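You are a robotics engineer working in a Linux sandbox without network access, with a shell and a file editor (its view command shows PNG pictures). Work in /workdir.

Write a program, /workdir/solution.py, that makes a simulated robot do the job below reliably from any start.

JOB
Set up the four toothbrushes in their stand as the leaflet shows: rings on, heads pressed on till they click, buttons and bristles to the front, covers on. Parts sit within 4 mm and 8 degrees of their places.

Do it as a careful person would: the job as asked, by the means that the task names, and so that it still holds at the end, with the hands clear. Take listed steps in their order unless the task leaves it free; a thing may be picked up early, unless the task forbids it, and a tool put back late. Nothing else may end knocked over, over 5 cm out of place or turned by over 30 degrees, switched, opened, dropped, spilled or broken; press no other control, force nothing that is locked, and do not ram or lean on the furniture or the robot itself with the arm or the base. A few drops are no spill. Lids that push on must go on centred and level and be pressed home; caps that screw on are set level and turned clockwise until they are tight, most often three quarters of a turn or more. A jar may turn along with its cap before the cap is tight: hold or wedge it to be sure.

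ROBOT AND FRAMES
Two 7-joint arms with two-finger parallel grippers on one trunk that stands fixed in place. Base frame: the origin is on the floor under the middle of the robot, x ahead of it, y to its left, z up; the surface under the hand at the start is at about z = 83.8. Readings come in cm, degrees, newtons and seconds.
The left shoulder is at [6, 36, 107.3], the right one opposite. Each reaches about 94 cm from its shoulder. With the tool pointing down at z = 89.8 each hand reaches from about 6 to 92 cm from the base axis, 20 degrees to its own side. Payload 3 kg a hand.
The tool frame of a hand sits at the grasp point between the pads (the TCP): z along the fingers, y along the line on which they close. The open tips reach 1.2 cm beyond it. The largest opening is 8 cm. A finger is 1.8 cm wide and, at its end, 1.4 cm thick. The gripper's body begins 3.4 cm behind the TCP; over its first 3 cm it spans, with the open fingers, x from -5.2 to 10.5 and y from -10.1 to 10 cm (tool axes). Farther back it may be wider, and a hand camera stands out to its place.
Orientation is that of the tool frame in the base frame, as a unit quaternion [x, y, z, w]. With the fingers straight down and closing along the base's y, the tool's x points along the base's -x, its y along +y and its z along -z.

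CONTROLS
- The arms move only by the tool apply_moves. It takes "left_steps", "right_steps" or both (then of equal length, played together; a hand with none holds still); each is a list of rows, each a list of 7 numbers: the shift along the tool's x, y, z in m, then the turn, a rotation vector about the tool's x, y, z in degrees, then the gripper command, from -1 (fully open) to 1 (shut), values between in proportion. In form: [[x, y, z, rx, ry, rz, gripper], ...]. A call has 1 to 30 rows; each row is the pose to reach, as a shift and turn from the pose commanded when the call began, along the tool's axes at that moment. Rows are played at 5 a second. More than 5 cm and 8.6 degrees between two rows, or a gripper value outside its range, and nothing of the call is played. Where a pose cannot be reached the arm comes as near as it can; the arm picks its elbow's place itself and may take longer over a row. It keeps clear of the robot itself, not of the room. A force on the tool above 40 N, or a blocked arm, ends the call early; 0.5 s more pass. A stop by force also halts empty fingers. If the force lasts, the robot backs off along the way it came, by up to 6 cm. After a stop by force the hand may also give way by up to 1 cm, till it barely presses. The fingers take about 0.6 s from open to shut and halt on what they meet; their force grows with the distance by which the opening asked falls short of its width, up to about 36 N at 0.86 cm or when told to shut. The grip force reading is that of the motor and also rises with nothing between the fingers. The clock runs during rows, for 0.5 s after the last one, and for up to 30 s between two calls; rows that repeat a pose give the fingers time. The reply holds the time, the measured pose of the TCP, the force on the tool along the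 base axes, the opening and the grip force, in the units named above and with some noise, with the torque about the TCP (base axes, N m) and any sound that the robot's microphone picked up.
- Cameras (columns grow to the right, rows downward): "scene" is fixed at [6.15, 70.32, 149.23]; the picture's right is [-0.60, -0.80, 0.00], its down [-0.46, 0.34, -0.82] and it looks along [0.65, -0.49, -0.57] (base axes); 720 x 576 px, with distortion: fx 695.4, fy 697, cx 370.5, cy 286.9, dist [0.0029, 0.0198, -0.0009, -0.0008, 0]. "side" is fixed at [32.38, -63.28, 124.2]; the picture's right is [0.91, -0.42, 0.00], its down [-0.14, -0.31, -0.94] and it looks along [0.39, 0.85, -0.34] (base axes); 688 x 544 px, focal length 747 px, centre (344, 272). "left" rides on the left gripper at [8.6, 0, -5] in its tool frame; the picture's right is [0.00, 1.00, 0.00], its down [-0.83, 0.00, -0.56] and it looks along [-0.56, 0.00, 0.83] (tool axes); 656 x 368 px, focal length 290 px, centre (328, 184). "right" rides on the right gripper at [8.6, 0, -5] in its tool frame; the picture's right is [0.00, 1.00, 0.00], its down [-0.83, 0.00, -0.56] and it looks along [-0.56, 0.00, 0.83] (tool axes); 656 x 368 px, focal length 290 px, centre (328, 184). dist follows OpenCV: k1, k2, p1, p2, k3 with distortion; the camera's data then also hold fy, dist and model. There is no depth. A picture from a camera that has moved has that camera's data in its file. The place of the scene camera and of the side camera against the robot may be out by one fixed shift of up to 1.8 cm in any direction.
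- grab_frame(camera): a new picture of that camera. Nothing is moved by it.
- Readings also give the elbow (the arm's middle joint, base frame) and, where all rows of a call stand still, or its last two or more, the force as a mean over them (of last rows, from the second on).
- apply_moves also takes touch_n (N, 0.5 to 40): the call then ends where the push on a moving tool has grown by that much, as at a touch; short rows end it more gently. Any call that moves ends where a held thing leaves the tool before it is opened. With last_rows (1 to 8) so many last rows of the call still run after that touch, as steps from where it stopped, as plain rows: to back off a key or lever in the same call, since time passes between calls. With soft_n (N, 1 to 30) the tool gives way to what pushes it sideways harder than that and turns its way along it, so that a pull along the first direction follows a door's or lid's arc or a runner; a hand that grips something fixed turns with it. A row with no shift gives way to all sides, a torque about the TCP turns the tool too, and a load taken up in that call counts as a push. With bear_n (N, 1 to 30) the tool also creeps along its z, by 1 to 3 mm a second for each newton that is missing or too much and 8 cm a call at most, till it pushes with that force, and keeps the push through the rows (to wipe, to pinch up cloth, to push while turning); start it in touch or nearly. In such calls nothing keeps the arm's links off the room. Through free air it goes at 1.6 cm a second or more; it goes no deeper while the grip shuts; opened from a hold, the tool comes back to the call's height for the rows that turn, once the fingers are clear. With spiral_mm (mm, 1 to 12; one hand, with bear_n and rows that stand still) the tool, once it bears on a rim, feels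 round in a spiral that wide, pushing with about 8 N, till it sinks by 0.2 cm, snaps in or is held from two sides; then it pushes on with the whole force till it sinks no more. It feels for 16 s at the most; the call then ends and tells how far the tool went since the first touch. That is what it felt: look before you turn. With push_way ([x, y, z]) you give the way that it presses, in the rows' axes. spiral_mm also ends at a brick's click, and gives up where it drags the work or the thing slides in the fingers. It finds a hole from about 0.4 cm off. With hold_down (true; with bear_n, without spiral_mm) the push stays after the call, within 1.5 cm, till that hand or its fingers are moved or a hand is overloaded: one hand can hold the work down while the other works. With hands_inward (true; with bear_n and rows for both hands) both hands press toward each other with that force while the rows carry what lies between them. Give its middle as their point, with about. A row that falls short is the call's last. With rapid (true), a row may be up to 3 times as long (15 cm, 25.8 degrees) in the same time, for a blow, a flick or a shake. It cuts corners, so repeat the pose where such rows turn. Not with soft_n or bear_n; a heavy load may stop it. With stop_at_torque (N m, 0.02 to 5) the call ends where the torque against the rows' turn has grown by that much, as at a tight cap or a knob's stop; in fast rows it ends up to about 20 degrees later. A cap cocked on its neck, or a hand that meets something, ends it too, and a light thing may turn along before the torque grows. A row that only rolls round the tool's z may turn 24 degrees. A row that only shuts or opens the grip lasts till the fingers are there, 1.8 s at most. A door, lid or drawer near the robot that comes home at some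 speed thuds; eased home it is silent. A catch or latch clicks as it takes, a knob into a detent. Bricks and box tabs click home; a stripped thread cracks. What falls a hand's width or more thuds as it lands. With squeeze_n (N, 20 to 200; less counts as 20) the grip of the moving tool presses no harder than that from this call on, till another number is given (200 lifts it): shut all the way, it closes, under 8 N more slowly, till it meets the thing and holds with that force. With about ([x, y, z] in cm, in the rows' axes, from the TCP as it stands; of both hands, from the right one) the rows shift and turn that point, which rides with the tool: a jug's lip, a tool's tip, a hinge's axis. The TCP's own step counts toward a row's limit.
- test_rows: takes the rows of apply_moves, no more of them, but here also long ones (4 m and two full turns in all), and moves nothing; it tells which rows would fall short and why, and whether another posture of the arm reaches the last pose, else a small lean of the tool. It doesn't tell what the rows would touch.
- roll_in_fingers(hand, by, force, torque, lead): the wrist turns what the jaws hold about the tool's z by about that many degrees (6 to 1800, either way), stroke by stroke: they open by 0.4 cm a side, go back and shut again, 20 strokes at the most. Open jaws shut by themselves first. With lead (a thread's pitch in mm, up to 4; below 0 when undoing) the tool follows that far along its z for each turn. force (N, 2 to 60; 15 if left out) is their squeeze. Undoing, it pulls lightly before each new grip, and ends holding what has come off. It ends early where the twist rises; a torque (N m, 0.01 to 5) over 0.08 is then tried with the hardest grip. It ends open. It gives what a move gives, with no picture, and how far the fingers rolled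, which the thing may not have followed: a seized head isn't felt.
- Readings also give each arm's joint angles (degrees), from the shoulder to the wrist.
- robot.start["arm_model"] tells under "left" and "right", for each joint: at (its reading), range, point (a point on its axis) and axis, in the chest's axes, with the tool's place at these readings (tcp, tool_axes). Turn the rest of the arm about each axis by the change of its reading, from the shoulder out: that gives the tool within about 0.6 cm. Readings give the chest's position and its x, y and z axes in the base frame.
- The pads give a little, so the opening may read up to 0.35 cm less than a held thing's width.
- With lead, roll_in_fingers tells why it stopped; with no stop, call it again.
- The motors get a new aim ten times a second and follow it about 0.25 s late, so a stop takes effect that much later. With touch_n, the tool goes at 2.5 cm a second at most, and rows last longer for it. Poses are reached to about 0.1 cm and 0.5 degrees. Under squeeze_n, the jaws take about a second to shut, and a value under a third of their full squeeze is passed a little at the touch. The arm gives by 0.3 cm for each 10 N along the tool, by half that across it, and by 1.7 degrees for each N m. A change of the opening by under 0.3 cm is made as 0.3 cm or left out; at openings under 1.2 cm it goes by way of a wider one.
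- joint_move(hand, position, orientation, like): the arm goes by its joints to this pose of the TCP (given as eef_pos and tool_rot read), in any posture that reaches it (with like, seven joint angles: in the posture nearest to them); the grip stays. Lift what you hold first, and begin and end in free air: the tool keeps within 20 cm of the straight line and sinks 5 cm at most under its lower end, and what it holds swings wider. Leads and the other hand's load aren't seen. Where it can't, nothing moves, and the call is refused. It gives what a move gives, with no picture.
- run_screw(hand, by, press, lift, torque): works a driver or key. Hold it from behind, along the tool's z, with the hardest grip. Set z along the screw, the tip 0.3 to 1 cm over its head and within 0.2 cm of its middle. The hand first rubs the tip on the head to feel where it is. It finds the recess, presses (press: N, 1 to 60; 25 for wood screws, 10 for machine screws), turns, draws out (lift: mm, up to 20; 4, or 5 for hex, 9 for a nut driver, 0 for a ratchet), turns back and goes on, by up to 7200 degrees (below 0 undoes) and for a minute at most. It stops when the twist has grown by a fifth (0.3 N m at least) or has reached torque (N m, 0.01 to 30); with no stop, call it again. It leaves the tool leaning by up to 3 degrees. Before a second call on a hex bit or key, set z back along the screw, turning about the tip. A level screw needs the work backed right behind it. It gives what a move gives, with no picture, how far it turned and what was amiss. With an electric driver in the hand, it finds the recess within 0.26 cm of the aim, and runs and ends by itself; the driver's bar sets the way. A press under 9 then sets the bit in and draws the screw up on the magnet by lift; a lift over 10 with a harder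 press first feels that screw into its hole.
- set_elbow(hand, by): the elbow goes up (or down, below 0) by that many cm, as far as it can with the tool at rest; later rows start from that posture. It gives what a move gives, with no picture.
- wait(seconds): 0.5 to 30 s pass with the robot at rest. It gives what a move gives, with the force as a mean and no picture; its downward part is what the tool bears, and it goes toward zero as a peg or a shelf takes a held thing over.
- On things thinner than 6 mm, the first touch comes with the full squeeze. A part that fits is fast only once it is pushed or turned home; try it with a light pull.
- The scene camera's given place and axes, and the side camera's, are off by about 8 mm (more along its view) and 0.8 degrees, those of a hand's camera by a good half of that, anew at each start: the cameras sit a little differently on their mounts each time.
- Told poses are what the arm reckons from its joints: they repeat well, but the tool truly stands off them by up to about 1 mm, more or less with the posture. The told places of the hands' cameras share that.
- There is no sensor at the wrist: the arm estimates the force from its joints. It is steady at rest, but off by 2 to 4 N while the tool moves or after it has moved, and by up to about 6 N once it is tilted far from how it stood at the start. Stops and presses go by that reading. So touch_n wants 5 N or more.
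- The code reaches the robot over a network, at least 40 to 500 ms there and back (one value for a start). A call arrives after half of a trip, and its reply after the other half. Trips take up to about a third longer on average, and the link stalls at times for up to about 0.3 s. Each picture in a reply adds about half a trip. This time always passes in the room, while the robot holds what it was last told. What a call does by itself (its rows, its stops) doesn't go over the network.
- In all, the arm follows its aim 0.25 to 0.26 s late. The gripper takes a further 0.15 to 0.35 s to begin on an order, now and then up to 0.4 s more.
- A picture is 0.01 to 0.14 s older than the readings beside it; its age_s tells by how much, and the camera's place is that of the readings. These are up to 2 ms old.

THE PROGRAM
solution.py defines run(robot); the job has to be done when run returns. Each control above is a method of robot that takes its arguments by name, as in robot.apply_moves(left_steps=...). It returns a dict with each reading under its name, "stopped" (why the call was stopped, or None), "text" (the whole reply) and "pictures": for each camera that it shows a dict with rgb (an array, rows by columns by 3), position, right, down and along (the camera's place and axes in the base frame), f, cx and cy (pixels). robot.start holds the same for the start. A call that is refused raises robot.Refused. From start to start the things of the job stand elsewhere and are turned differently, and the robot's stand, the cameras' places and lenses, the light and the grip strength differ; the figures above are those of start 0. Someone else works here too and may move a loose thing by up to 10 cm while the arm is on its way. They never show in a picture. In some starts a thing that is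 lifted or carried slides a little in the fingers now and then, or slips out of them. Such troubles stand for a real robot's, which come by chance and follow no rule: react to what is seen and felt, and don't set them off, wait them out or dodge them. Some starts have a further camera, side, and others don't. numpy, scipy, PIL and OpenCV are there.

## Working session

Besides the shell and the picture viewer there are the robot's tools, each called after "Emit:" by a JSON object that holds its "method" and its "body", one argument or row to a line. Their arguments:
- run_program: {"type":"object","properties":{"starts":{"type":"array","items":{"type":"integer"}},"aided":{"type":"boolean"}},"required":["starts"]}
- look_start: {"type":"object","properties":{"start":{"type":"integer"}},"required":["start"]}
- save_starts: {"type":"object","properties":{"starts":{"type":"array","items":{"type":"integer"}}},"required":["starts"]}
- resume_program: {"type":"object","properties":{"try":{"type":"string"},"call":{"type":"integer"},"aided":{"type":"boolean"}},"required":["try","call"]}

Start 0 reads:
time: 0.0
left_eef_pos: [62.46, 21.26, 116.3]
left_tool_rot: [0.0, 1.0, 0.0, 0.0]
left_ft_force: [0.0, 0.0, 0.0]
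left_moment: [0.0, 0.0, 0.0]
left_finger_gap: 7.99
left_finger_force: 0.1
left_joint angles: [10.2, 3.8, 4.6, 100.3, -0.3, 76.0, 14.9]
left_elbow: [16.02, 33.5, 138.29]
right_eef_pos: [58.06, -25.08, 116.97]
right_tool_rot: [0.0, 1.0, 0.0, 0.0]
right_ft_force: [0.0, 0.0, 0.0]
right_moment: [0.0, 0.0, 0.0]
right_finger_gap: 7.99
right_finger_force: 0.1
right_joint angles: [6.1, -5.5, 5.5, 110.4, 0.5, 75.1, 11.4]
right_elbow: [11.02, -34.71, 139.49]
chest position: [-0.0, -0.0, 107.3]
chest axes: [[1.0, -0.0002, 0.0], [0.0002, 1.0, 0.0], [0.0, 0.0, 1.0]]
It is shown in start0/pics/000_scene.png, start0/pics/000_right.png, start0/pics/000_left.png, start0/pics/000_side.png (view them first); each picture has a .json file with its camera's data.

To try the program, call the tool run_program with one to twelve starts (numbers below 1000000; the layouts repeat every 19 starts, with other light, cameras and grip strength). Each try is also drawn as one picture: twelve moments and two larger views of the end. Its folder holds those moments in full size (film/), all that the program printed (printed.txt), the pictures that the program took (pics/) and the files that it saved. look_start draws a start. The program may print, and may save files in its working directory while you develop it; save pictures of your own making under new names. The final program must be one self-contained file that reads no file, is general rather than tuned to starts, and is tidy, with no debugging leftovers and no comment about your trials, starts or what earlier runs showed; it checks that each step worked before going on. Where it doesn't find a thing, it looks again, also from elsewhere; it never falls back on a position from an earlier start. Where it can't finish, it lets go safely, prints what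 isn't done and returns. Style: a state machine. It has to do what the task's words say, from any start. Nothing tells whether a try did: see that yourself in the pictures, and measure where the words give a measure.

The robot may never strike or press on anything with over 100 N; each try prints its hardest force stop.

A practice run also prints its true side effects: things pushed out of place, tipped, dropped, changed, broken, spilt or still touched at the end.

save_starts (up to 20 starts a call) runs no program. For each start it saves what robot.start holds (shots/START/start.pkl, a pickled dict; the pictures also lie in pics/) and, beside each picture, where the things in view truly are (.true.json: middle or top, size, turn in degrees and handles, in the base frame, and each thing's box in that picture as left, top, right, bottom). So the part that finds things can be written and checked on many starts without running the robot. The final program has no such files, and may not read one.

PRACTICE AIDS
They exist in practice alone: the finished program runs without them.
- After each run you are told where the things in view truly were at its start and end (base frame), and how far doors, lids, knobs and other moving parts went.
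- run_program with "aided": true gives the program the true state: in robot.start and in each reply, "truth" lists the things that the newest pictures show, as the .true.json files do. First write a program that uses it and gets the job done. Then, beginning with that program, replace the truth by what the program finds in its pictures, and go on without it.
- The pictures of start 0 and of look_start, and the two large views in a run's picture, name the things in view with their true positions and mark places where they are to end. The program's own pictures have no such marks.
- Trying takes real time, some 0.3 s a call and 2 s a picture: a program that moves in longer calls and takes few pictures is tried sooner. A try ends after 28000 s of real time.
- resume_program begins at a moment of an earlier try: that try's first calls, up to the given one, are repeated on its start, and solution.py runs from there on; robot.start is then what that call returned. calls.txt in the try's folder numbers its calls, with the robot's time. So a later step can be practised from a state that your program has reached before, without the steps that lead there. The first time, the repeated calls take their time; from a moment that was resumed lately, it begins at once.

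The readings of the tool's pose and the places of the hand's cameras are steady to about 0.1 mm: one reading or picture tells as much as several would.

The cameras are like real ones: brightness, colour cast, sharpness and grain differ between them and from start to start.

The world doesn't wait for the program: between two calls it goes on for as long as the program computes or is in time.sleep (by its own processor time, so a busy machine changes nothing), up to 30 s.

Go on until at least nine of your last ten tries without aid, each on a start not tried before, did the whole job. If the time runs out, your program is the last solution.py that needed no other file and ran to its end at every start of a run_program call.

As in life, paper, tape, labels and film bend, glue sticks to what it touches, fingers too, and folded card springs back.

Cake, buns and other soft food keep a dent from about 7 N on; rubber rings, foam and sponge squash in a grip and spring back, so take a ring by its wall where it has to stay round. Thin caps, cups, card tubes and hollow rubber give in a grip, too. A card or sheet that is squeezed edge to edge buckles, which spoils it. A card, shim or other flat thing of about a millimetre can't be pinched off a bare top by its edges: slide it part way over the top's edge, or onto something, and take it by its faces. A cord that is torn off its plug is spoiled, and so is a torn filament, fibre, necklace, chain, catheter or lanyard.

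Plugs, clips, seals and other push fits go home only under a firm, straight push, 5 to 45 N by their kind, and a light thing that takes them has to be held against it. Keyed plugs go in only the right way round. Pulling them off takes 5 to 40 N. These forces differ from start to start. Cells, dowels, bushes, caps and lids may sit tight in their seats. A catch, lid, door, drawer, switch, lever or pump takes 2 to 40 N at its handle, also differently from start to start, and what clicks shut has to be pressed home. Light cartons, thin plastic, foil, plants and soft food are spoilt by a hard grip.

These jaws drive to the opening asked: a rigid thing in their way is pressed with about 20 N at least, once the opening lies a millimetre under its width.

```bash
cd /workdir; ls -laR . | head -50; nproc; free -g; python3 -c "import numpy, scipy, cv2, PIL, sys; print(sys.version, numpy.__version__, scipy.__version__, cv2.__version__, PIL.__version__)"; for f in start0/pics/*.json; do echo $f; cat $f; echo; done
```

```text
.:
total 16
drwxr-xr-x  4 agent agent 4096 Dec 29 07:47 .
drwxr-xr-x 22 root  root  4096 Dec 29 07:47 ..
drwxr-xr-x  2 agent agent 4096 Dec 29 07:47 pics
drwxr-xr-x  3 agent agent 4096 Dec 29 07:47 start0

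./pics:
total 8
drwxr-xr-x 2 agent agent 4096 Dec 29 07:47 .
drwxr-xr-x 4 agent agent 4096 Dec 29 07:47 ..

./start0:
total 12
drwxr-xr-x 3 agent agent 4096 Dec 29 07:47 .
drwxr-xr-x 4 agent agent 4096 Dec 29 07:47 ..
drwxr-xr-x 2 agent agent 4096 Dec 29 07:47 pics

./start0/pics:
total 2124
drwxr-xr-x 2 agent agent   4096 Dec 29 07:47 .
drwxr-xr-x 3 agent agent   4096 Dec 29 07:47 ..
-rw-r--r-- 1 agent agent    193 Jan  1  1970 000_left.json
-rw-r--r-- 1 agent agent 401444 Jan  1  1970 000_left.png
-rw-r--r-- 1 agent agent    192 Jan  1  1970 000_right.json
-rw-r--r-- 1 agent agent 441175 Jan  1  1970 000_right.png
-rw-r--r-- 1 agent agent    275 Jan  1  1970 000_scene.json
-rw-r--r-- 1 agent agent 659052 Jan  1  1970 000_scene.png
-rw-r--r-- 1 agent agent    196 Jan  1  1970 000_side.json
-rw-r--r-- 1 agent agent 641956 Jan  1  1970 000_side.png
2
               total        used        free      shared  buff/cache   available
Mem:               3           0           3           0           0           3
Swap:              0           0           0
3.13.15 (main, Aug  5 2026, 12:25:43) [GCC 15.3.0] 2.3.5 1.16.1 4.12.0 12.3.0
start0/pics/000_left.json
{"position": [53.85, 21.17, 121.4], "right": [0.0002, 1.0, -0.0005], "down": [0.8263, 0.0001, 0.5632], "along": [0.5632, -0.0005, -0.8263], "f": 290.1, "cx": 328.0, "cy": 184.0, "age_s": 0.018}
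start0/pics/000_right.json
{"position": [49.44, -25.09, 122.06], "right": [0.0003, 1.0, -0.0005], "down": [0.8264, 0.0, 0.5631], "along": [0.5631, -0.0006, -0.8264], "f": 290.1, "cx": 328.0, "cy": 184.0, "age_s": 0.022}
start0/pics/000_scene.json
{"position": [6.15, 70.32, 149.23], "right": [-0.6012, -0.7991, 0.0], "down": [-0.4582, 0.3448, -0.8193], "along": [0.6546, -0.4926, -0.5734], "f": 695.4, "cx": 370.5, "cy": 286.9, "fy": 697.0, "dist": [0.0029, 0.0198, -0.0009, -0.0008, 0], "model": "radial", "age_s": 0.024}
start0/pics/000_side.json
{"position": [32.38, -63.28, 124.2], "right": [0.9081, -0.4187, 0.0], "down": [-0.1441, -0.3126, -0.9389], "along": [0.3931, 0.8526, -0.3443], "f": 747.3, "cx": 344.0, "cy": 272.0, "age_s": 0.021}
```

View /workdir/start0/pics/000_scene.png

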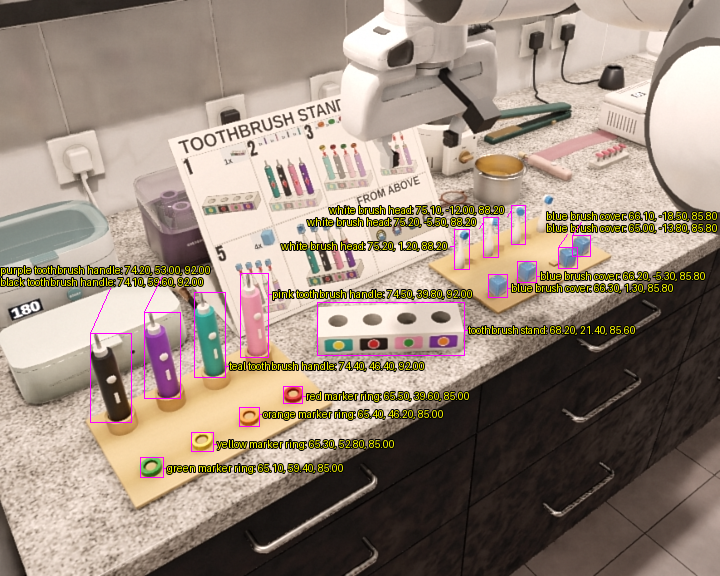

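View /workdir/start0/pics/000_right.png

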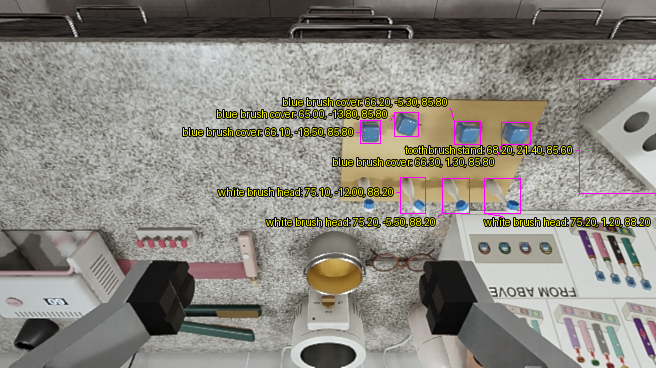

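View /workdir/start0/pics/000_left.png

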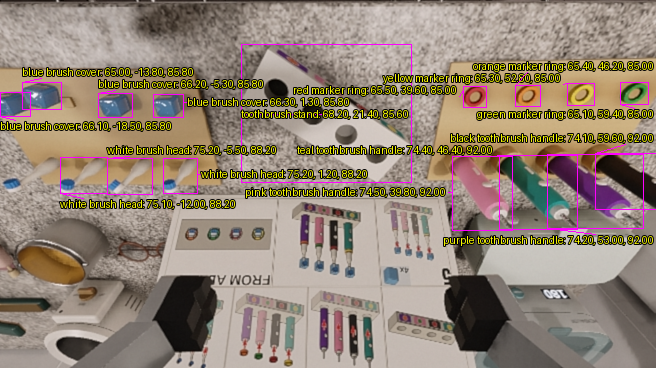

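View /workdir/start0/pics/000_side.png

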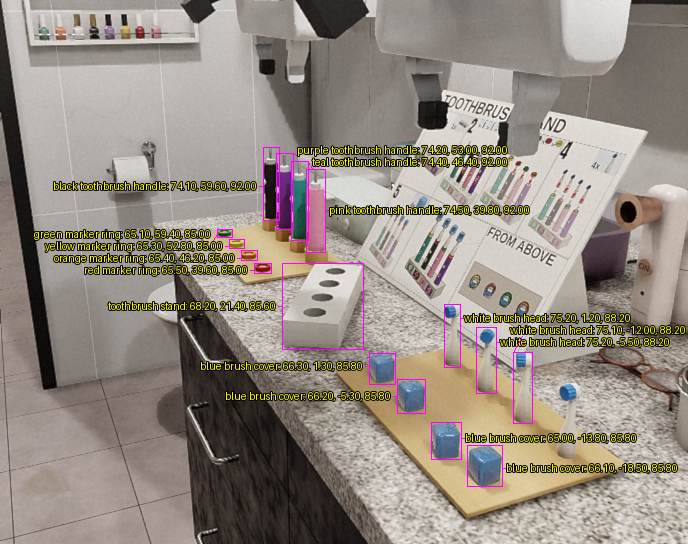

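Emit:
{"method": "save_starts", "body": {
  "starts": [0,1,2,3,4,5,6,7,8,9,10,11,12,13,14,15,16,17,18]
}}

```text
shots/0: start.pkl, pics/000_scene.true.json, pics/000_right.true.json, pics/000_left.true.json, pics/000_side.true.json
shots/1: start.pkl, pics/000_scene.true.json, pics/000_right.true.json, pics/000_left.true.json, pics/000_side.true.json
shots/2: start.pkl, pics/000_scene.true.json, pics/000_right.true.json, pics/000_left.true.json, pics/000_side.true.json
shots/3: start.pkl, pics/000_scene.true.json, pics/000_right.true.json, pics/000_left.true.json, pics/000_side.true.json
shots/4: start.pkl, pics/000_scene.true.json, pics/000_right.true.json, pics/000_left.true.json, pics/000_side.true.json
shots/5: start.pkl, pics/000_scene.true.json, pics/000_right.true.json, pics/000_left.true.json, pics/000_side.true.json
shots/6: start.pkl, pics/000_scene.true.json, pics/000_right.true.json, pics/000_left.true.json, pics/000_side.true.json
shots/7: start.pkl, pics/000_scene.true.json, pics/000_right.true.json, pics/000_left.true.json, pics/000_side.true.json
shots/8: start.pkl, pics/000_scene.true.json, pics/000_right.true.json, pics/000_left.true.json, pics/000_side.true.json
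shots/9: start.pkl, pics/000_scene.true.json, pics/000_right.true.json, pics/000_left.true.json, pics/000_side.true.json
shots/10: start.pkl, pics/000_scene.true.json, pics/000_right.true.json, pics/000_left.true.json, pics/000_side.true.json
shots/11: start.pkl, pics/000_scene.true.json, pics/000_right.true.json, pics/000_left.true.json, pics/000_side.true.json
shots/12: start.pkl, pics/000_scene.true.json, pics/000_right.true.json, pics/000_left.true.json, pics/000_side.true.json
shots/13: start.pkl, pics/000_scene.true.json, pics/000_right.true.json, pics/000_left.true.json, pics/000_side.true.json
shots/14: start.pkl, pics/000_scene.true.json, pics/000_right.true.json, pics/000_left.true.json, pics/000_side.true.json
shots/15: start.pkl, pics/000_scene.true.json, pics/000_right.true.json, pics/000_left.true.json, pics/000_side.true.json
shots/16: start.pkl, pics/000_scene.true.json, pics/000_right.true.json, pics/000_left.true.json, pics/000_side.true.json
shots/17: start.pkl, pics/000_scene.true.json, pics/000_right.true.json, pics/000_left.true.json, pics/000_side.true.json
shots/18: start.pkl, pics/000_scene.true.json, pics/000_right.true.json, pics/000_left.true.json, pics/000_side.true.json
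```

```bash
cd /workdir; ls -la shots/0 shots/0/pics; cat shots/0/pics/000_scene.true.json; echo; python3 -c "
import pickle
s=pickle.load(open('shots/0/start.pkl','rb'))
for k,v in s.items():
    if k=='pictures':
        for c,p in v.items(): print(c,{kk:(vv if kk!='rgb' else vv.shape) for kk,vv in p.items()})
    else: print(k,repr(v))
"
```

```text
shots/0:
total 3744
drwxr-xr-x  3 agent agent    4096 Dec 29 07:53 .
drwxr-xr-x 21 agent agent    4096 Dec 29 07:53 ..
drwxr-xr-x  2 agent agent    4096 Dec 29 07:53 pics
-rw-r--r--  1 agent agent 3820538 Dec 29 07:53 start.pkl

shots/0/pics:
total 2012
drwxr-xr-x 2 agent agent   4096 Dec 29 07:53 .
drwxr-xr-x 3 agent agent   4096 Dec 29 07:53 ..
-rw-r--r-- 1 agent agent    193 Jan  1  1970 000_left.json
-rw-r--r-- 1 agent agent 368638 Jan  1  1970 000_left.png
-rw-r--r-- 1 agent agent   2721 Jan  1  1970 000_left.true.json
-rw-r--r-- 1 agent agent    192 Jan  1  1970 000_right.json
-rw-r--r-- 1 agent agent 401276 Jan  1  1970 000_right.png
-rw-r--r-- 1 agent agent   2504 Jan  1  1970 000_right.true.json
-rw-r--r-- 1 agent agent    275 Jan  1  1970 000_scene.json
-rw-r--r-- 1 agent agent 626161 Jan  1  1970 000_scene.png
-rw-r--r-- 1 agent agent   2736 Jan  1  1970 000_scene.true.json
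-rw-r--r-- 1 agent agent    196 Jan  1  1970 000_side.json
-rw-r--r-- 1 agent agent 622453 Jan  1  1970 000_side.png
-rw-r--r-- 1 agent agent   2737 Jan  1  1970 000_side.true.json
{"time_s": 0.0, "things": [{"name": "toothbrush stand", "centre": [68.2, 21.4, 85.6], "size": [20.8, 7.0, 3.6], "yaw": -124.0, "tilt": 0, "foot_top_z": [83.8, 87.4], "box": [317, 302, 464, 355]}, {"name": "teal toothbrush handle", "centre": [74.4, 46.4, 92.0], "size": [2.7, 2.7, 14.9], "yaw": -89.0, "tilt": 0, "foot_top_z": [84.6, 99.5], "box": [194, 292, 225, 377]}, {"name": "yellow marker ring", "centre": [65.3, 52.8, 85.0], "size": [2.5, 2.5, 0.8], "yaw": -89.0, "tilt": 0, "foot_top_z": [84.6, 85.4], "box": [191, 432, 213, 451]}, {"name": "blue brush cover", "centre": [66.3, 1.3, 85.8], "size": [2.3, 2.3, 2.5], "yaw": -91.0, "tilt": 0, "foot_top_z": [84.6, 87.1], "box": [488, 274, 507, 297]}, {"name": "black toothbrush handle", "centre": [74.1, 59.6, 92.0], "size": [2.7, 2.7, 14.9], "yaw": -89.0, "tilt": 0, "foot_top_z": [84.6, 99.5], "box": [90, 333, 131, 422]}, {"name": "red marker ring", "centre": [65.5, 39.6, 85.0], "size": [2.5, 2.5, 0.8], "yaw": -89.0, "tilt": 0, "foot_top_z": [84.6, 85.4], "box": [283, 386, 302, 403]}, {"name": "blue brush cover", "centre": [66.2, -5.3, 85.8], "size": [2.3, 2.3, 2.5], "yaw": -91.0, "tilt": 0, "foot_top_z": [84.6, 87.1], "box": [517, 261, 536, 282]}, {"name": "pink toothbrush handle", "centre": [74.5, 39.8, 92.0], "size": [2.7, 2.7, 14.9], "yaw": -89.0, "tilt": 0, "foot_top_z": [84.6, 99.5], "box": [240, 273, 268, 357]}, {"name": "green marker ring", "centre": [65.1, 59.4, 85.0], "size": [2.5, 2.5, 0.8], "yaw": -89.0, "tilt": 0, "foot_top_z": [84.6, 85.4], "box": [140, 457, 163, 477]}, {"name": "blue brush cover", "centre": [65.0, -13.8, 85.8], "size":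 [2.3, 2.3, 2.5], "yaw": 74.0, "tilt": 0, "foot_top_z": [84.6, 87.1], "box": [558, 247, 577, 268]}, {"name": "purple toothbrush handle", "centre": [74.2, 53.0, 92.0], "size": [2.7, 2.7, 14.9], "yaw": -89.0, "tilt": 0, "foot_top_z": [84.6, 99.5], "box": [144, 312, 180, 398]}, {"name": "orange marker ring", "centre": [65.4, 46.2, 85.0], "size": [2.5, 2.5, 0.8], "yaw": -89.0, "tilt": 0, "foot_top_z": [84.6, 85.4], "box": [239, 407, 259, 426]}, {"name": "blue brush cover", "centre": [66.1, -18.5, 85.8], "size": [2.3, 2.3, 2.5], "yaw": -91.0, "tilt": 0, "foot_top_z": [84.6, 87.1], "box": [572, 235, 590, 256]}, {"name": "white brush head", "centre": [75.2, 1.2, 88.2], "size": [1.8, 1.9, 7.2], "yaw": -91.0, "tilt": 0, "foot_top_z": [84.6, 91.8], "box": [454, 229, 469, 269]}, {"name": "white brush head", "centre": [75.2, -5.5, 88.2], "size": [1.8, 1.9, 7.2], "yaw": -51.0, "tilt": 0, "foot_top_z": [84.6, 91.8], "box": [483, 217, 498, 257]}, {"name": "white brush head", "centre": [75.1, -12.0, 88.2], "size": [1.8, 1.9, 7.2], "yaw": -121.0, "tilt": 0, "foot_top_z": [84.6, 91.8], "box": [511, 205, 525, 244]}]}
stopped None
text 'time: 0.0\nleft_eef_pos: [62.46, 21.26, 116.3]\nleft_tool_rot: [0.0, 1.0, 0.0, 0.0]\nleft_ft_force: [0.0, 0.0, 0.0]\nleft_moment: [0.0, 0.0, 0.0]\nleft_finger_gap: 7.99\nleft_finger_force: 0.1\nleft_joint angles: [10.2, 3.8, 4.6, 100.3, -0.3, 76.0, 14.9]\nleft_elbow: [16.02, 33.5, 138.29]\nright_eef_pos: [58.06, -25.08, 116.97]\nright_tool_rot: [0.0, 1.0, 0.0, 0.0]\nright_ft_force: [0.0, 0.0, 0.0]\nright_moment: [0.0, 0.0, 0.0]\nright_finger_gap: 7.99\nright_finger_force: 0.1\nright_joint angles: [6.1, -5.5, 5.5, 110.4, 0.5, 75.1, 11.4]\nright_elbow: [11.02, -34.71, 139.49]\nchest position: [-0.0, -0.0, 107.3]\nchest axes: [[1.0, -0.0002, 0.0], [0.0002, 1.0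, 0.0], [0.0, 0.0, 1.0]]'
time 0.0
left_eef_pos [62.46, 21.26, 116.3]
left_tool_rot [0.0, 1.0, 0.0, 0.0]
left_ft_force [0.0, 0.0, 0.0]
left_moment [0.0, 0.0, 0.0]
left_finger_gap 7.99
left_finger_force 0.1
left_joint angles [10.2, 3.8, 4.6, 100.3, -0.3, 76.0, 14.9]
left_elbow [16.02, 33.5, 138.29]
right_eef_pos [58.06, -25.08, 116.97]
right_tool_rot [0.0, 1.0, 0.0, 0.0]
right_ft_force [0.0, 0.0, 0.0]
right_moment [0.0, 0.0, 0.0]
right_finger_gap 7.99
right_finger_force 0.1
right_joint angles [6.1, -5.5, 5.5, 110.4, 0.5, 75.1, 11.4]
right_elbow [11.02, -34.71, 139.49]
chest position [-0.0, -0.0, 107.3]
chest axes [[1.0, -0.0002, 0.0], [0.0002, 1.0, 0.0], [0.0, 0.0, 1.0]]
scene {'position': array([  6.15,  70.32, 149.23]), 'right': array([-0.6012, -0.7991,  0.    ]), 'down': array([-0.4582,  0.3448, -0.8193]), 'along': array([ 0.6546, -0.4926, -0.5734]), 'f': 695.4, 'cx': 370.5, 'cy': 286.9, 'fy': 697.0, 'dist': array([ 0.0029,  0.0198, -0.0009, -0.0008,  0.    ]), 'model': 'radial', 'age_s': 0.024, 'rgb': (576, 720, 3)}
right {'position': array([ 49.44, -25.09, 122.06]), 'right': array([ 3.e-04,  1.e+00, -5.e-04]), 'down': array([0.8264, 0.    , 0.5631]), 'along': array([ 5.631e-01, -6.000e-04, -8.264e-01]), 'f': 290.1, 'cx': 328.0, 'cy': 184.0, 'age_s': 0.022, 'rgb': (368, 656, 3)}
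left {'position': array([ 53.85,  21.17, 121.4 ]), 'right': array([ 2.e-04,  1.e+00, -5.e-04]), 'down': array([8.263e-01, 1.000e-04, 5.632e-01]), 'along': array([ 5.632e-01, -5.000e-04, -8.263e-01]), 'f': 290.1, 'cx': 328.0, 'cy': 184.0, 'age_s': 0.018, 'rgb': (368, 656, 3)}
side {'position': array([ 32.38, -63.28, 124.2 ]), 'right': array([ 0.9081, -0.4187,  0.    ]), 'down': array([-0.1441, -0.3126, -0.9389]), 'along': array([ 0.3931,  0.8526, -0.3443]), 'f': 747.3, 'cx': 344.0, 'cy': 272.0, 'age_s': 0.021, 'rgb': (544, 688, 3)}
arm_model {'left': {'at': [10.19, 3.77, 4.58, 100.25, -0.32, 75.99, 14.85], 'range': [[-164.0, 164.0], [-99.0, 99.0], [-164.0, 164.0], [6.0, 174.0], [-164.0, 164.0], [-33.0, 179.0], [-209.0, 119.0]], 'point': [[6.0, 36.0, 0.0], [6.0, 36.0, 0.0], [8.04, 35.63, 31.53], [16.0, 33.53, 30.99], [53.96, 23.53, 29.7], [53.96, 23.53, 29.7], [62.47, 21.27, 19.0]], 'axis': [[0.0, 0.0, -1.0], [0.1768, 0.9842, 0.0], [-0.0646, 0.0116, -0.9978], [0.2548, 0.967, -0.0053], [-0.9379, 0.2484, 0.242], [0.2561, 0.9667, 0.0001], [-0.0001, -0.0001, 1.0]], 'slides': [False, False, False, False, False, False, False], 'tcp': [62.47, 21.27, 9.0], 'tool_axes': [[-1.0, -0.0003, -0.0001], [-0.0003, 1.0, 0.0001], [0.0001, 0.0001, -1.0]]}, 'right': {'at': [6.15, -5.54, 5.45, 110.4, 0.54, 75.12, 11.44], 'range': [[-164.0, 164.0], [-99.0, 99.0], [-164.0, 164.0], [6.0, 174.0], [-164.0, 164.0], [-33.0, 179.0], [-209.0, 119.0]], 'point': [[6.0, -36.0, 0.0], [6.0, -36.0, 0.0], [2.96, -36.33, 31.45], [11.01, -34.67, 32.25], [49.44, -26.82, 30.35], [49.44, -26.82, 30.35], [58.07, -25.07, 19.65]], 'axis': [[0.0, 0.0, 1.0], [-0.1071, 0.9943, 0.0], [-0.0961, -0.0103, 0.9953], [-0.2006, 0.9796, -0.0092], [0.9473, 0.1916, -0.2569], [-0.1983, 0.9802, 0.0], [-0.0001, -0.0001, -1.0]], 'slides':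 [False, False, False, False, False, False, False], 'tcp': [58.07, -25.07, 9.65], 'tool_axes': [[-1.0, 0.0, 0.0001], [0.0, 1.0, -0.0001], [-0.0001, -0.0001, -1.0]]}}
```

```bash
cd /workdir; mkdir -p dev view; cat > dev/truth.py <<'E'
import json,glob,pickle
def things(s):
    out={}
    for f in glob.glob(f'/workdir/shots/{s}/pics/*.true.json'):
        for t in json.load(open(f))['things']:
            out[(t['name'],tuple(t['centre']))]=t
    return sorted(out.values(),key=lambda t:(t['name'].split()[-1],t['centre'][1]))
if __name__=='__main__':
    for s in range(19):
        st=pickle.load(open(f'/workdir/shots/{s}/start.pkl','rb'))
        print('==',s,st['left_eef_pos'],st['right_eef_pos'],st['chest position'],list(st['pictures']),[ (round(p['f']),p['rgb'].shape[:2],p.get('model')) for p in st['pictures'].values()])
        for t in things(s):
            print('   ',t['name'],t['centre'],t['size'],t['yaw'],t['tilt'],t['foot_top_z'], {k:v for k,v in t.items() if k not in('name','centre','size','yaw','tilt','foot_top_z','box')} or '')
E
python3 dev/truth.py > dev/truth.txt; grep == dev/truth.txt; sed -n 1,75p dev/truth.txt
```

```text
== 0 [62.46, 21.26, 116.3] [58.06, -25.08, 116.97] [-0.0, -0.0, 107.3] ['scene', 'right', 'left', 'side'] [(695, (576, 720), 'radial'), (290, (368, 656), None), (290, (368, 656), None), (747, (544, 688), None)]
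== 1 [41.58, 58.24, 110.66] [50.0, -38.3, 113.35] [0.0, -0.01, 107.31] ['scene', 'right', 'left', 'side'] [(717, (576, 720), 'radial'), (290, (368, 656), None), (290, (368, 656), None), (618, (544, 688), None)]
== 2 [61.3, 23.01, 113.4] [48.72, -27.25, 115.45] [0.01, 0.0, 107.31] ['scene', 'right', 'left', 'side'] [(722, (576, 720), 'radial'), (290, (368, 656), None), (290, (368, 656), None), (681, (544, 688), None)]
== 3 [64.57, 15.58, 116.58] [50.36, -36.51, 119.47] [-0.01, -0.0, 107.3] ['scene', 'right', 'left', 'side'] [(727, (576, 720), 'radial'), (290, (368, 656), None), (290, (368, 656), None), (747, (544, 688), None)]
== 4 [65.75, 14.08, 112.34] [55.06, -40.78, 109.56] [-0.02, 0.01, 107.31] ['scene', 'right', 'left', 'side'] [(708, (576, 720), 'radial'), (290, (368, 656), None), (290, (368, 656), None), (747, (544, 688), None)]
== 5 [53.51, 32.32, 119.48] [55.73, -13.46, 119.02] [-0.02, 0.0, 107.31] ['scene', 'right', 'left', 'side'] [(670, (576, 720), 'radial'), (290, (368, 656), None), (290, (368, 656), None), (747, (544, 688), None)]
== 6 [55.23, 9.03, 112.87] [51.37, -37.52, 116.98] [0.01, 0.02, 107.29] ['scene', 'right', 'left', 'side'] [(732, (576, 720), 'radial'), (290, (368, 656), None), (290, (368, 656), None), (599, (544, 688), None)]
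== 7 [54.88, 10.79, 116.33] [48.42, -39.32, 114.35] [-0.0, 0.02, 107.29] ['scene', 'right', 'left', 'side'] [(789, (576, 720), 'radial'), (290, (368, 656), None), (290, (368, 656), None), (747, (544, 688), None)]
== 8 [48.17, 19.22, 117.66] [55.42, -33.46, 112.81] [-0.02, -0.0, 107.3] ['scene', 'right', 'left', 'side'] [(621, (576, 720), 'radial'), (290, (368, 656), None), (290, (368, 656), None), (747, (544, 688), None)]
== 9 [67.38, 14.27, 112.8] [45.8, -34.84, 112.7] [0.01, -0.01, 107.31] ['scene', 'right', 'left', 'side'] [(789, (576, 720), 'radial'), (290, (368, 656), None), (290, (368, 656), None), (728, (544, 688), None)]
== 10 [52.83, 21.0, 109.1] [58.38, -29.37, 112.09] [-0.0, -0.01, 107.3] ['scene', 'right', 'left', 'side'] [(739, (576, 720), 'radial'), (290, (368, 656), None), (290, (368, 656), None), (747, (544, 688), None)]
== 11 [61.6, 27.45, 111.9] [56.82, -22.71, 117.09] [0.01, -0.0, 107.29] ['scene', 'right', 'left', 'side'] [(729, (576, 720), 'radial'), (290, (368, 656), None), (290, (368, 656), None), (631, (544, 688), None)]
== 12 [56.16, 30.69, 119.72] [51.15, -26.89, 118.59] [-0.0, -0.01, 107.29] ['scene', 'right', 'left', 'side'] [(628, (576, 720), 'radial'), (290, (368, 656), None), (290, (368, 656), None), (747, (544, 688), None)]
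== 13 [60.33, 21.4, 110.22] [50.37, -32.47, 111.34] [0.01, -0.0, 107.29] ['scene', 'right', 'left', 'side'] [(696, (576, 720), 'radial'), (290, (368, 656), None), (290, (368, 656), None), (747, (544, 688), None)]
== 14 [58.73, 20.75, 113.04] [45.66, -26.5, 113.91] [-0.0, 0.0, 107.3] ['scene', 'right', 'left', 'side'] [(696, (576, 720), 'radial'), (290, (368, 656), None), (290, (368, 656), None), (738, (544, 688), None)]
== 15 [41.66, 58.18, 109.32] [53.65, -32.57, 109.39] [-0.0, 0.0, 107.29] ['scene', 'right', 'left', 'side'] [(731, (576, 720), 'radial'), (290, (368, 656), None), (290, (368, 656), None), (747, (544, 688), None)]
== 16 [61.5, 13.42, 114.62] [53.8, -31.74, 117.08] [0.01, -0.01, 107.29] ['scene', 'right', 'left', 'side'] [(743, (576, 720), 'radial'), (290, (368, 656), None), (290, (368, 656), None), (747, (544, 688), None)]
== 17 [49.97, 18.41, 111.78] [50.87, -24.34, 112.57] [0.01, -0.01, 107.29] ['scene', 'right', 'left', 'side'] [(658, (576, 720), 'radial'), (290, (368, 656), None), (290, (368, 656), None), (747, (544, 688), None)]
== 18 [52.32, 9.29, 113.77] [49.4, -30.67, 111.43] [0.01, 0.02, 107.29] ['scene', 'right', 'left', 'side'] [(669, (576, 720), 'radial'), (290, (368, 656), None), (290, (368, 656), None), (747, (544, 688), None)]
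== 0 [62.46, 21.26, 116.3] [58.06, -25.08, 116.97] [-0.0, -0.0, 107.3] ['scene', 'right', 'left', 'side'] [(695, (576, 720), 'radial'), (290, (368, 656), None), (290, (368, 656), None), (747, (544, 688), None)]
    blue brush cover [66.1, -18.5, 85.8] [2.3, 2.3, 2.5] -91.0 0 [84.6, 87.1] 
    blue brush cover [65.0, -13.8, 85.8] [2.3, 2.3, 2.5] 74.0 0 [84.6, 87.1] 
    blue brush cover [66.2, -5.3, 85.8] [2.3, 2.3, 2.5] -91.0 0 [84.6, 87.1] 
    blue brush cover [66.3, 1.3, 85.8] [2.3, 2.3, 2.5] -91.0 0 [84.6, 87.1] 
    pink toothbrush handle [74.5, 39.8, 92.0] [2.7, 2.7, 14.9] -89.0 0 [84.6, 99.5] 
    teal toothbrush handle [74.4, 46.4, 92.0] [2.7, 2.7, 14.9] -89.0 0 [84.6, 99.5] 
    purple toothbrush handle [74.2, 53.0, 92.0] [2.7, 2.7, 14.9] -89.0 0 [84.6, 99.5] 
    black toothbrush handle [74.1, 59.6, 92.0] [2.7, 2.7, 14.9] -89.0 0 [84.6, 99.5] 
    white brush head [75.1, -12.0, 88.2] [1.8, 1.9, 7.2] -121.0 0 [84.6, 91.8] 
    white brush head [75.2, -5.5, 88.2] [1.8, 1.9, 7.2] -51.0 0 [84.6, 91.8] 
    white brush head [75.2, 1.2, 88.2] [1.8, 1.9, 7.2] -91.0 0 [84.6, 91.8] 
    red marker ring [65.5, 39.6, 85.0] [2.5, 2.5, 0.8] -89.0 0 [84.6, 85.4] 
    orange marker ring [65.4, 46.2, 85.0] [2.5, 2.5, 0.8] -89.0 0 [84.6, 85.4] 
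    yellow marker ring [65.3, 52.8, 85.0] [2.5, 2.5, 0.8] -89.0 0 [84.6, 85.4] 
    green marker ring [65.1, 59.4, 85.0] [2.5, 2.5, 0.8] -89.0 0 [84.6, 85.4] 
    toothbrush stand [68.2, 21.4, 85.6] [20.8, 7.0, 3.6] -124.0 0 [83.8, 87.4] 
== 1 [41.58, 58.24, 110.66] [50.0, -38.3, 113.35] [0.0, -0.01, 107.31] ['scene', 'right', 'left', 'side'] [(717, (576, 720), 'radial'), (290, (368, 656), None), (290, (368, 656), None), (618, (544, 688), None)]
    blue brush cover [69.0, -31.1, 85.8] [2.3, 2.3, 2.5] -93.0 0 [84.6, 87.1] 
    blue brush cover [67.4, -26.0, 85.8] [2.3, 2.3, 2.5] -56.0 0 [84.6, 87.1] 
    blue brush cover [67.6, -18.7, 85.8] [2.3, 2.3, 2.5] -159.0 0 [84.6, 87.1] 
    blue brush cover [69.9, -11.3, 85.8] [2.3, 2.3, 2.5] -93.0 0 [84.6, 87.1] 
    pink toothbrush handle [78.9, 24.5, 92.0] [2.7, 2.7, 14.9] -85.0 0 [84.6, 99.5] 
    teal toothbrush handle [78.3, 31.1, 92.0] [2.7, 2.7, 14.9] -85.0 0 [84.6, 99.5] 
    purple toothbrush handle [77.8, 37.7, 92.0] [2.7, 2.7, 14.9] -85.0 0 [84.6, 99.5] 
    black toothbrush handle [77.2, 44.3, 92.0] [2.7, 2.7, 14.9] -85.0 0 [84.6, 99.5] 
    white brush head [78.2, -24.9, 88.2] [1.8, 1.9, 7.2] -123.0 0 [84.6, 91.8] 
    white brush head [78.5, -18.4, 88.2] [1.8, 1.9, 7.2] -53.0 0 [84.6, 91.8] 
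    white brush head [78.8, -11.7, 88.2] [1.8, 1.9, 7.2] -93.0 0 [84.6, 91.8] 
    red marker ring [70.0, 23.7, 85.0] [2.5, 2.5, 0.8] -85.0 0 [84.6, 85.4] 
    orange marker ring [69.4, 30.3, 85.0] [2.5, 2.5, 0.8] -85.0 0 [84.6, 85.4] 
    yellow marker ring [68.8, 36.9, 85.0] [2.5, 2.5, 0.8] -85.0 0 [84.6, 85.4] 
    green marker ring [68.2, 43.5, 85.0] [2.5, 2.5, 0.8] -85.0 0 [84.6, 85.4] 
    toothbrush stand [78.5, 7.2, 85.6] [20.8, 7.0, 3.6] -78.0 0 [83.8, 87.4] 
== 2 [61.3, 23.01, 113.4] [48.72, -27.25, 115.45] [0.01, 0.0, 107.31] ['scene', 'right', 'left', 'side'] [(722, (576, 720), 'radial'), (290, (368, 656), None), (290, (368, 656), None), (681, (544, 688), None)]
    blue brush cover [71.7, -21.9, 85.8] [2.3, 2.3, 2.5] -93.0 0 [84.6, 87.1] 
    blue brush cover [72.0, -15.3, 85.8] [2.3, 2.3, 2.5] -93.0 0 [84.6, 87.1] 
    blue brush cover [72.4, -8.7, 85.8] [2.3, 2.3, 2.5] -93.0 0 [84.6, 87.1] 
    blue brush cover [72.7, -2.1, 85.8] [2.3, 2.3, 2.5] -93.0 0 [84.6, 87.1] 
    pink toothbrush handle [85.3, 34.3, 92.0] [2.7, 2.7, 14.9] -90.0 0 [84.6, 99.5] 
    teal toothbrush handle [85.4, 40.9, 92.0] [2.7, 2.7, 14.9] -90.0 0 [84.6, 99.5] 
    purple toothbrush handle [85.4, 47.5, 92.0] [2.7, 2.7, 14.9] -90.0 0 [84.6, 99.5] 
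    black toothbrush handle [85.4, 54.1, 92.0] [2.7, 2.7, 14.9] -90.0 0 [84.6, 99.5] 
    white brush head [81.0, -15.7, 88.2] [1.8, 1.9, 7.2] -123.0 0 [84.6, 91.8] 
    white brush head [81.3, -9.2, 88.2] [1.8, 1.9, 7.2] -53.0 0 [84.6, 91.8] 
    white brush head [81.6, -2.6, 88.2] [1.8, 1.9, 7.2] -93.0 0 [84.6, 91.8] 
    red marker ring [74.8, 33.0, 85.0] [2.5, 2.5, 0.8] -53.0 0 [84.6, 85.4] 
    orange marker ring [76.4, 41.0, 85.0] [2.5, 2.5, 0.8] -90.0 0 [84.6, 85.4] 
    yellow marker ring [76.4, 47.6, 85.0] [2.5, 2.5, 0.8] -90.0 0 [84.6, 85.4] 
    green marker ring [76.4, 54.2, 85.0] [2.5, 2.5, 0.8] -90.0 0 [84.6, 85.4] 
    toothbrush stand [81.7, 15.9, 85.6] [20.8, 7.0, 3.6] -80.0 0 [83.8, 87.4] 
== 3 [64.57, 15.58, 116.58] [50.36, -36.51, 119.47] [-0.01, -0.0, 107.3] ['scene', 'right', 'left', 'side'] [(727, (576, 720), 'radial'), (290, (368, 656), None), (290, (368, 656), None), (747, (544, 688), None)]
    blue brush cover [61.9, -26.8, 85.8] [2.3, 2.3, 2.5] -92.0 0 [84.6, 87.1] 
    blue brush cover [64.5, -20.8, 85.8] [2.3, 2.3, 2.5] -96.0 0 [84.6, 87.1] 
    blue brush cover [65.2, -14.2, 85.8] [2.3, 2.3, 2.5] -96.0 0 [84.6, 87.1] 
    blue brush cover [66.0, -7.7, 85.8] [2.3, 2.3, 2.5] -96.0 0 [84.6, 87.1] 
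    pink toothbrush handle [71.2, 31.6, 92.0] [2.7, 2.7, 14.9] -97.0 0 [84.6, 99.5] 
    teal toothbrush handle [72.0, 38.1, 92.0] [2.7, 2.7, 14.9] -97.0 0 [84.6, 99.5] 
    purple toothbrush handle [72.8, 44.7, 92.0] [2.7, 2.7, 14.9] -97.0 0 [84.6, 99.5] 
    black toothbrush handle [73.6, 51.2, 92.0] [2.7, 2.7, 14.9] -97.0 0 [84.6, 99.5] 
    white brush head [73.4, -21.8, 88.2] [1.8, 1.9, 7.2] -126.0 0 [84.6, 91.8] 
    white brush head [74.1, -15.3, 88.2] [1.8, 1.9, 7.2] -56.0 0 [84.6, 91.8] 
    white brush head [74.8, -8.7, 88.2] [1.8, 1.9, 7.2] -96.0 0 [84.6, 91.8] 
    red marker ring [62.2, 32.7, 85.0] [2.5, 2.5, 0.8] -97.0 0 [84.6, 85.4] 
    orange marker ring [61.5, 37.7, 85.0] [2.5, 2.5, 0.8] 27.0 0 [84.6, 85.4] 
    yellow marker ring [63.8, 45.8, 85.0] [2.5, 2.5, 0.8] -97.0 0 [84.6, 85.4] 
    green marker ring [64.6, 52.3, 85.0] [2.5, 2.5, 0.8] -97.0 0 [84.6, 85.4] 
    toothbrush stand [72.8, 11.8, 85.6] [20.8, 7.0, 3.6] -101.0 0 [83.8, 87.4] 
== 4 [65.75, 14.08, 112.34] [55.06, -40.78, 109.56] [-0.02, 0.01, 107.31] ['scene', 'right', 'left', 'side'] [(708, (576, 720), 'radial'), (290, (368, 656), None), (290, (368, 656), None), (747, (544, 688), None)]
    blue brush cover [69.5, -30.4, 85.8] [2.3, 2.3, 2.5] -93.0 0 [84.6, 87.1] 
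    blue brush cover [71.4, -25.8, 85.8] [2.3, 2.3, 2.5] -103.0 0 [84.6, 87.1] 
    blue brush cover [70.2, -17.2, 85.8] [2.3, 2.3, 2.5] -93.0 0 [84.6, 87.1] 
    blue brush cover [72.6, -10.2, 85.8] [2.3, 2.3, 2.5] 22.0 0 [84.6, 87.1] 
    pink toothbrush handle [77.4, 24.6, 92.0] [2.7, 2.7, 14.9] -98.0 0 [84.6, 99.5] 
    teal toothbrush handle [78.3, 31.2, 92.0] [2.7, 2.7, 14.9] -98.0 0 [84.6, 99.5] 
```

```bash
cd /workdir; python3 -c "
import cv2,numpy as np
for part,rng in enumerate([range(0,6),range(6,12),range(12,19)]):
    ims=[cv2.resize(cv2.imread(f'shots/{s}/pics/000_scene.png'),(640,500),interpolation=cv2.INTER_AREA) for s in rng]
    for i,s in zip(ims,rng): cv2.putText(i,str(s),(5,25),0,1,(0,0,255),2)
    while len(ims)%3: ims.append(ims[0]*0)
    cv2.imwrite(f'view/scenes{part}.png',np.vstack([np.hstack(ims[i:i+3]) for i in range(0,len(ims),3)]))
"
```

```text
(no output)
```

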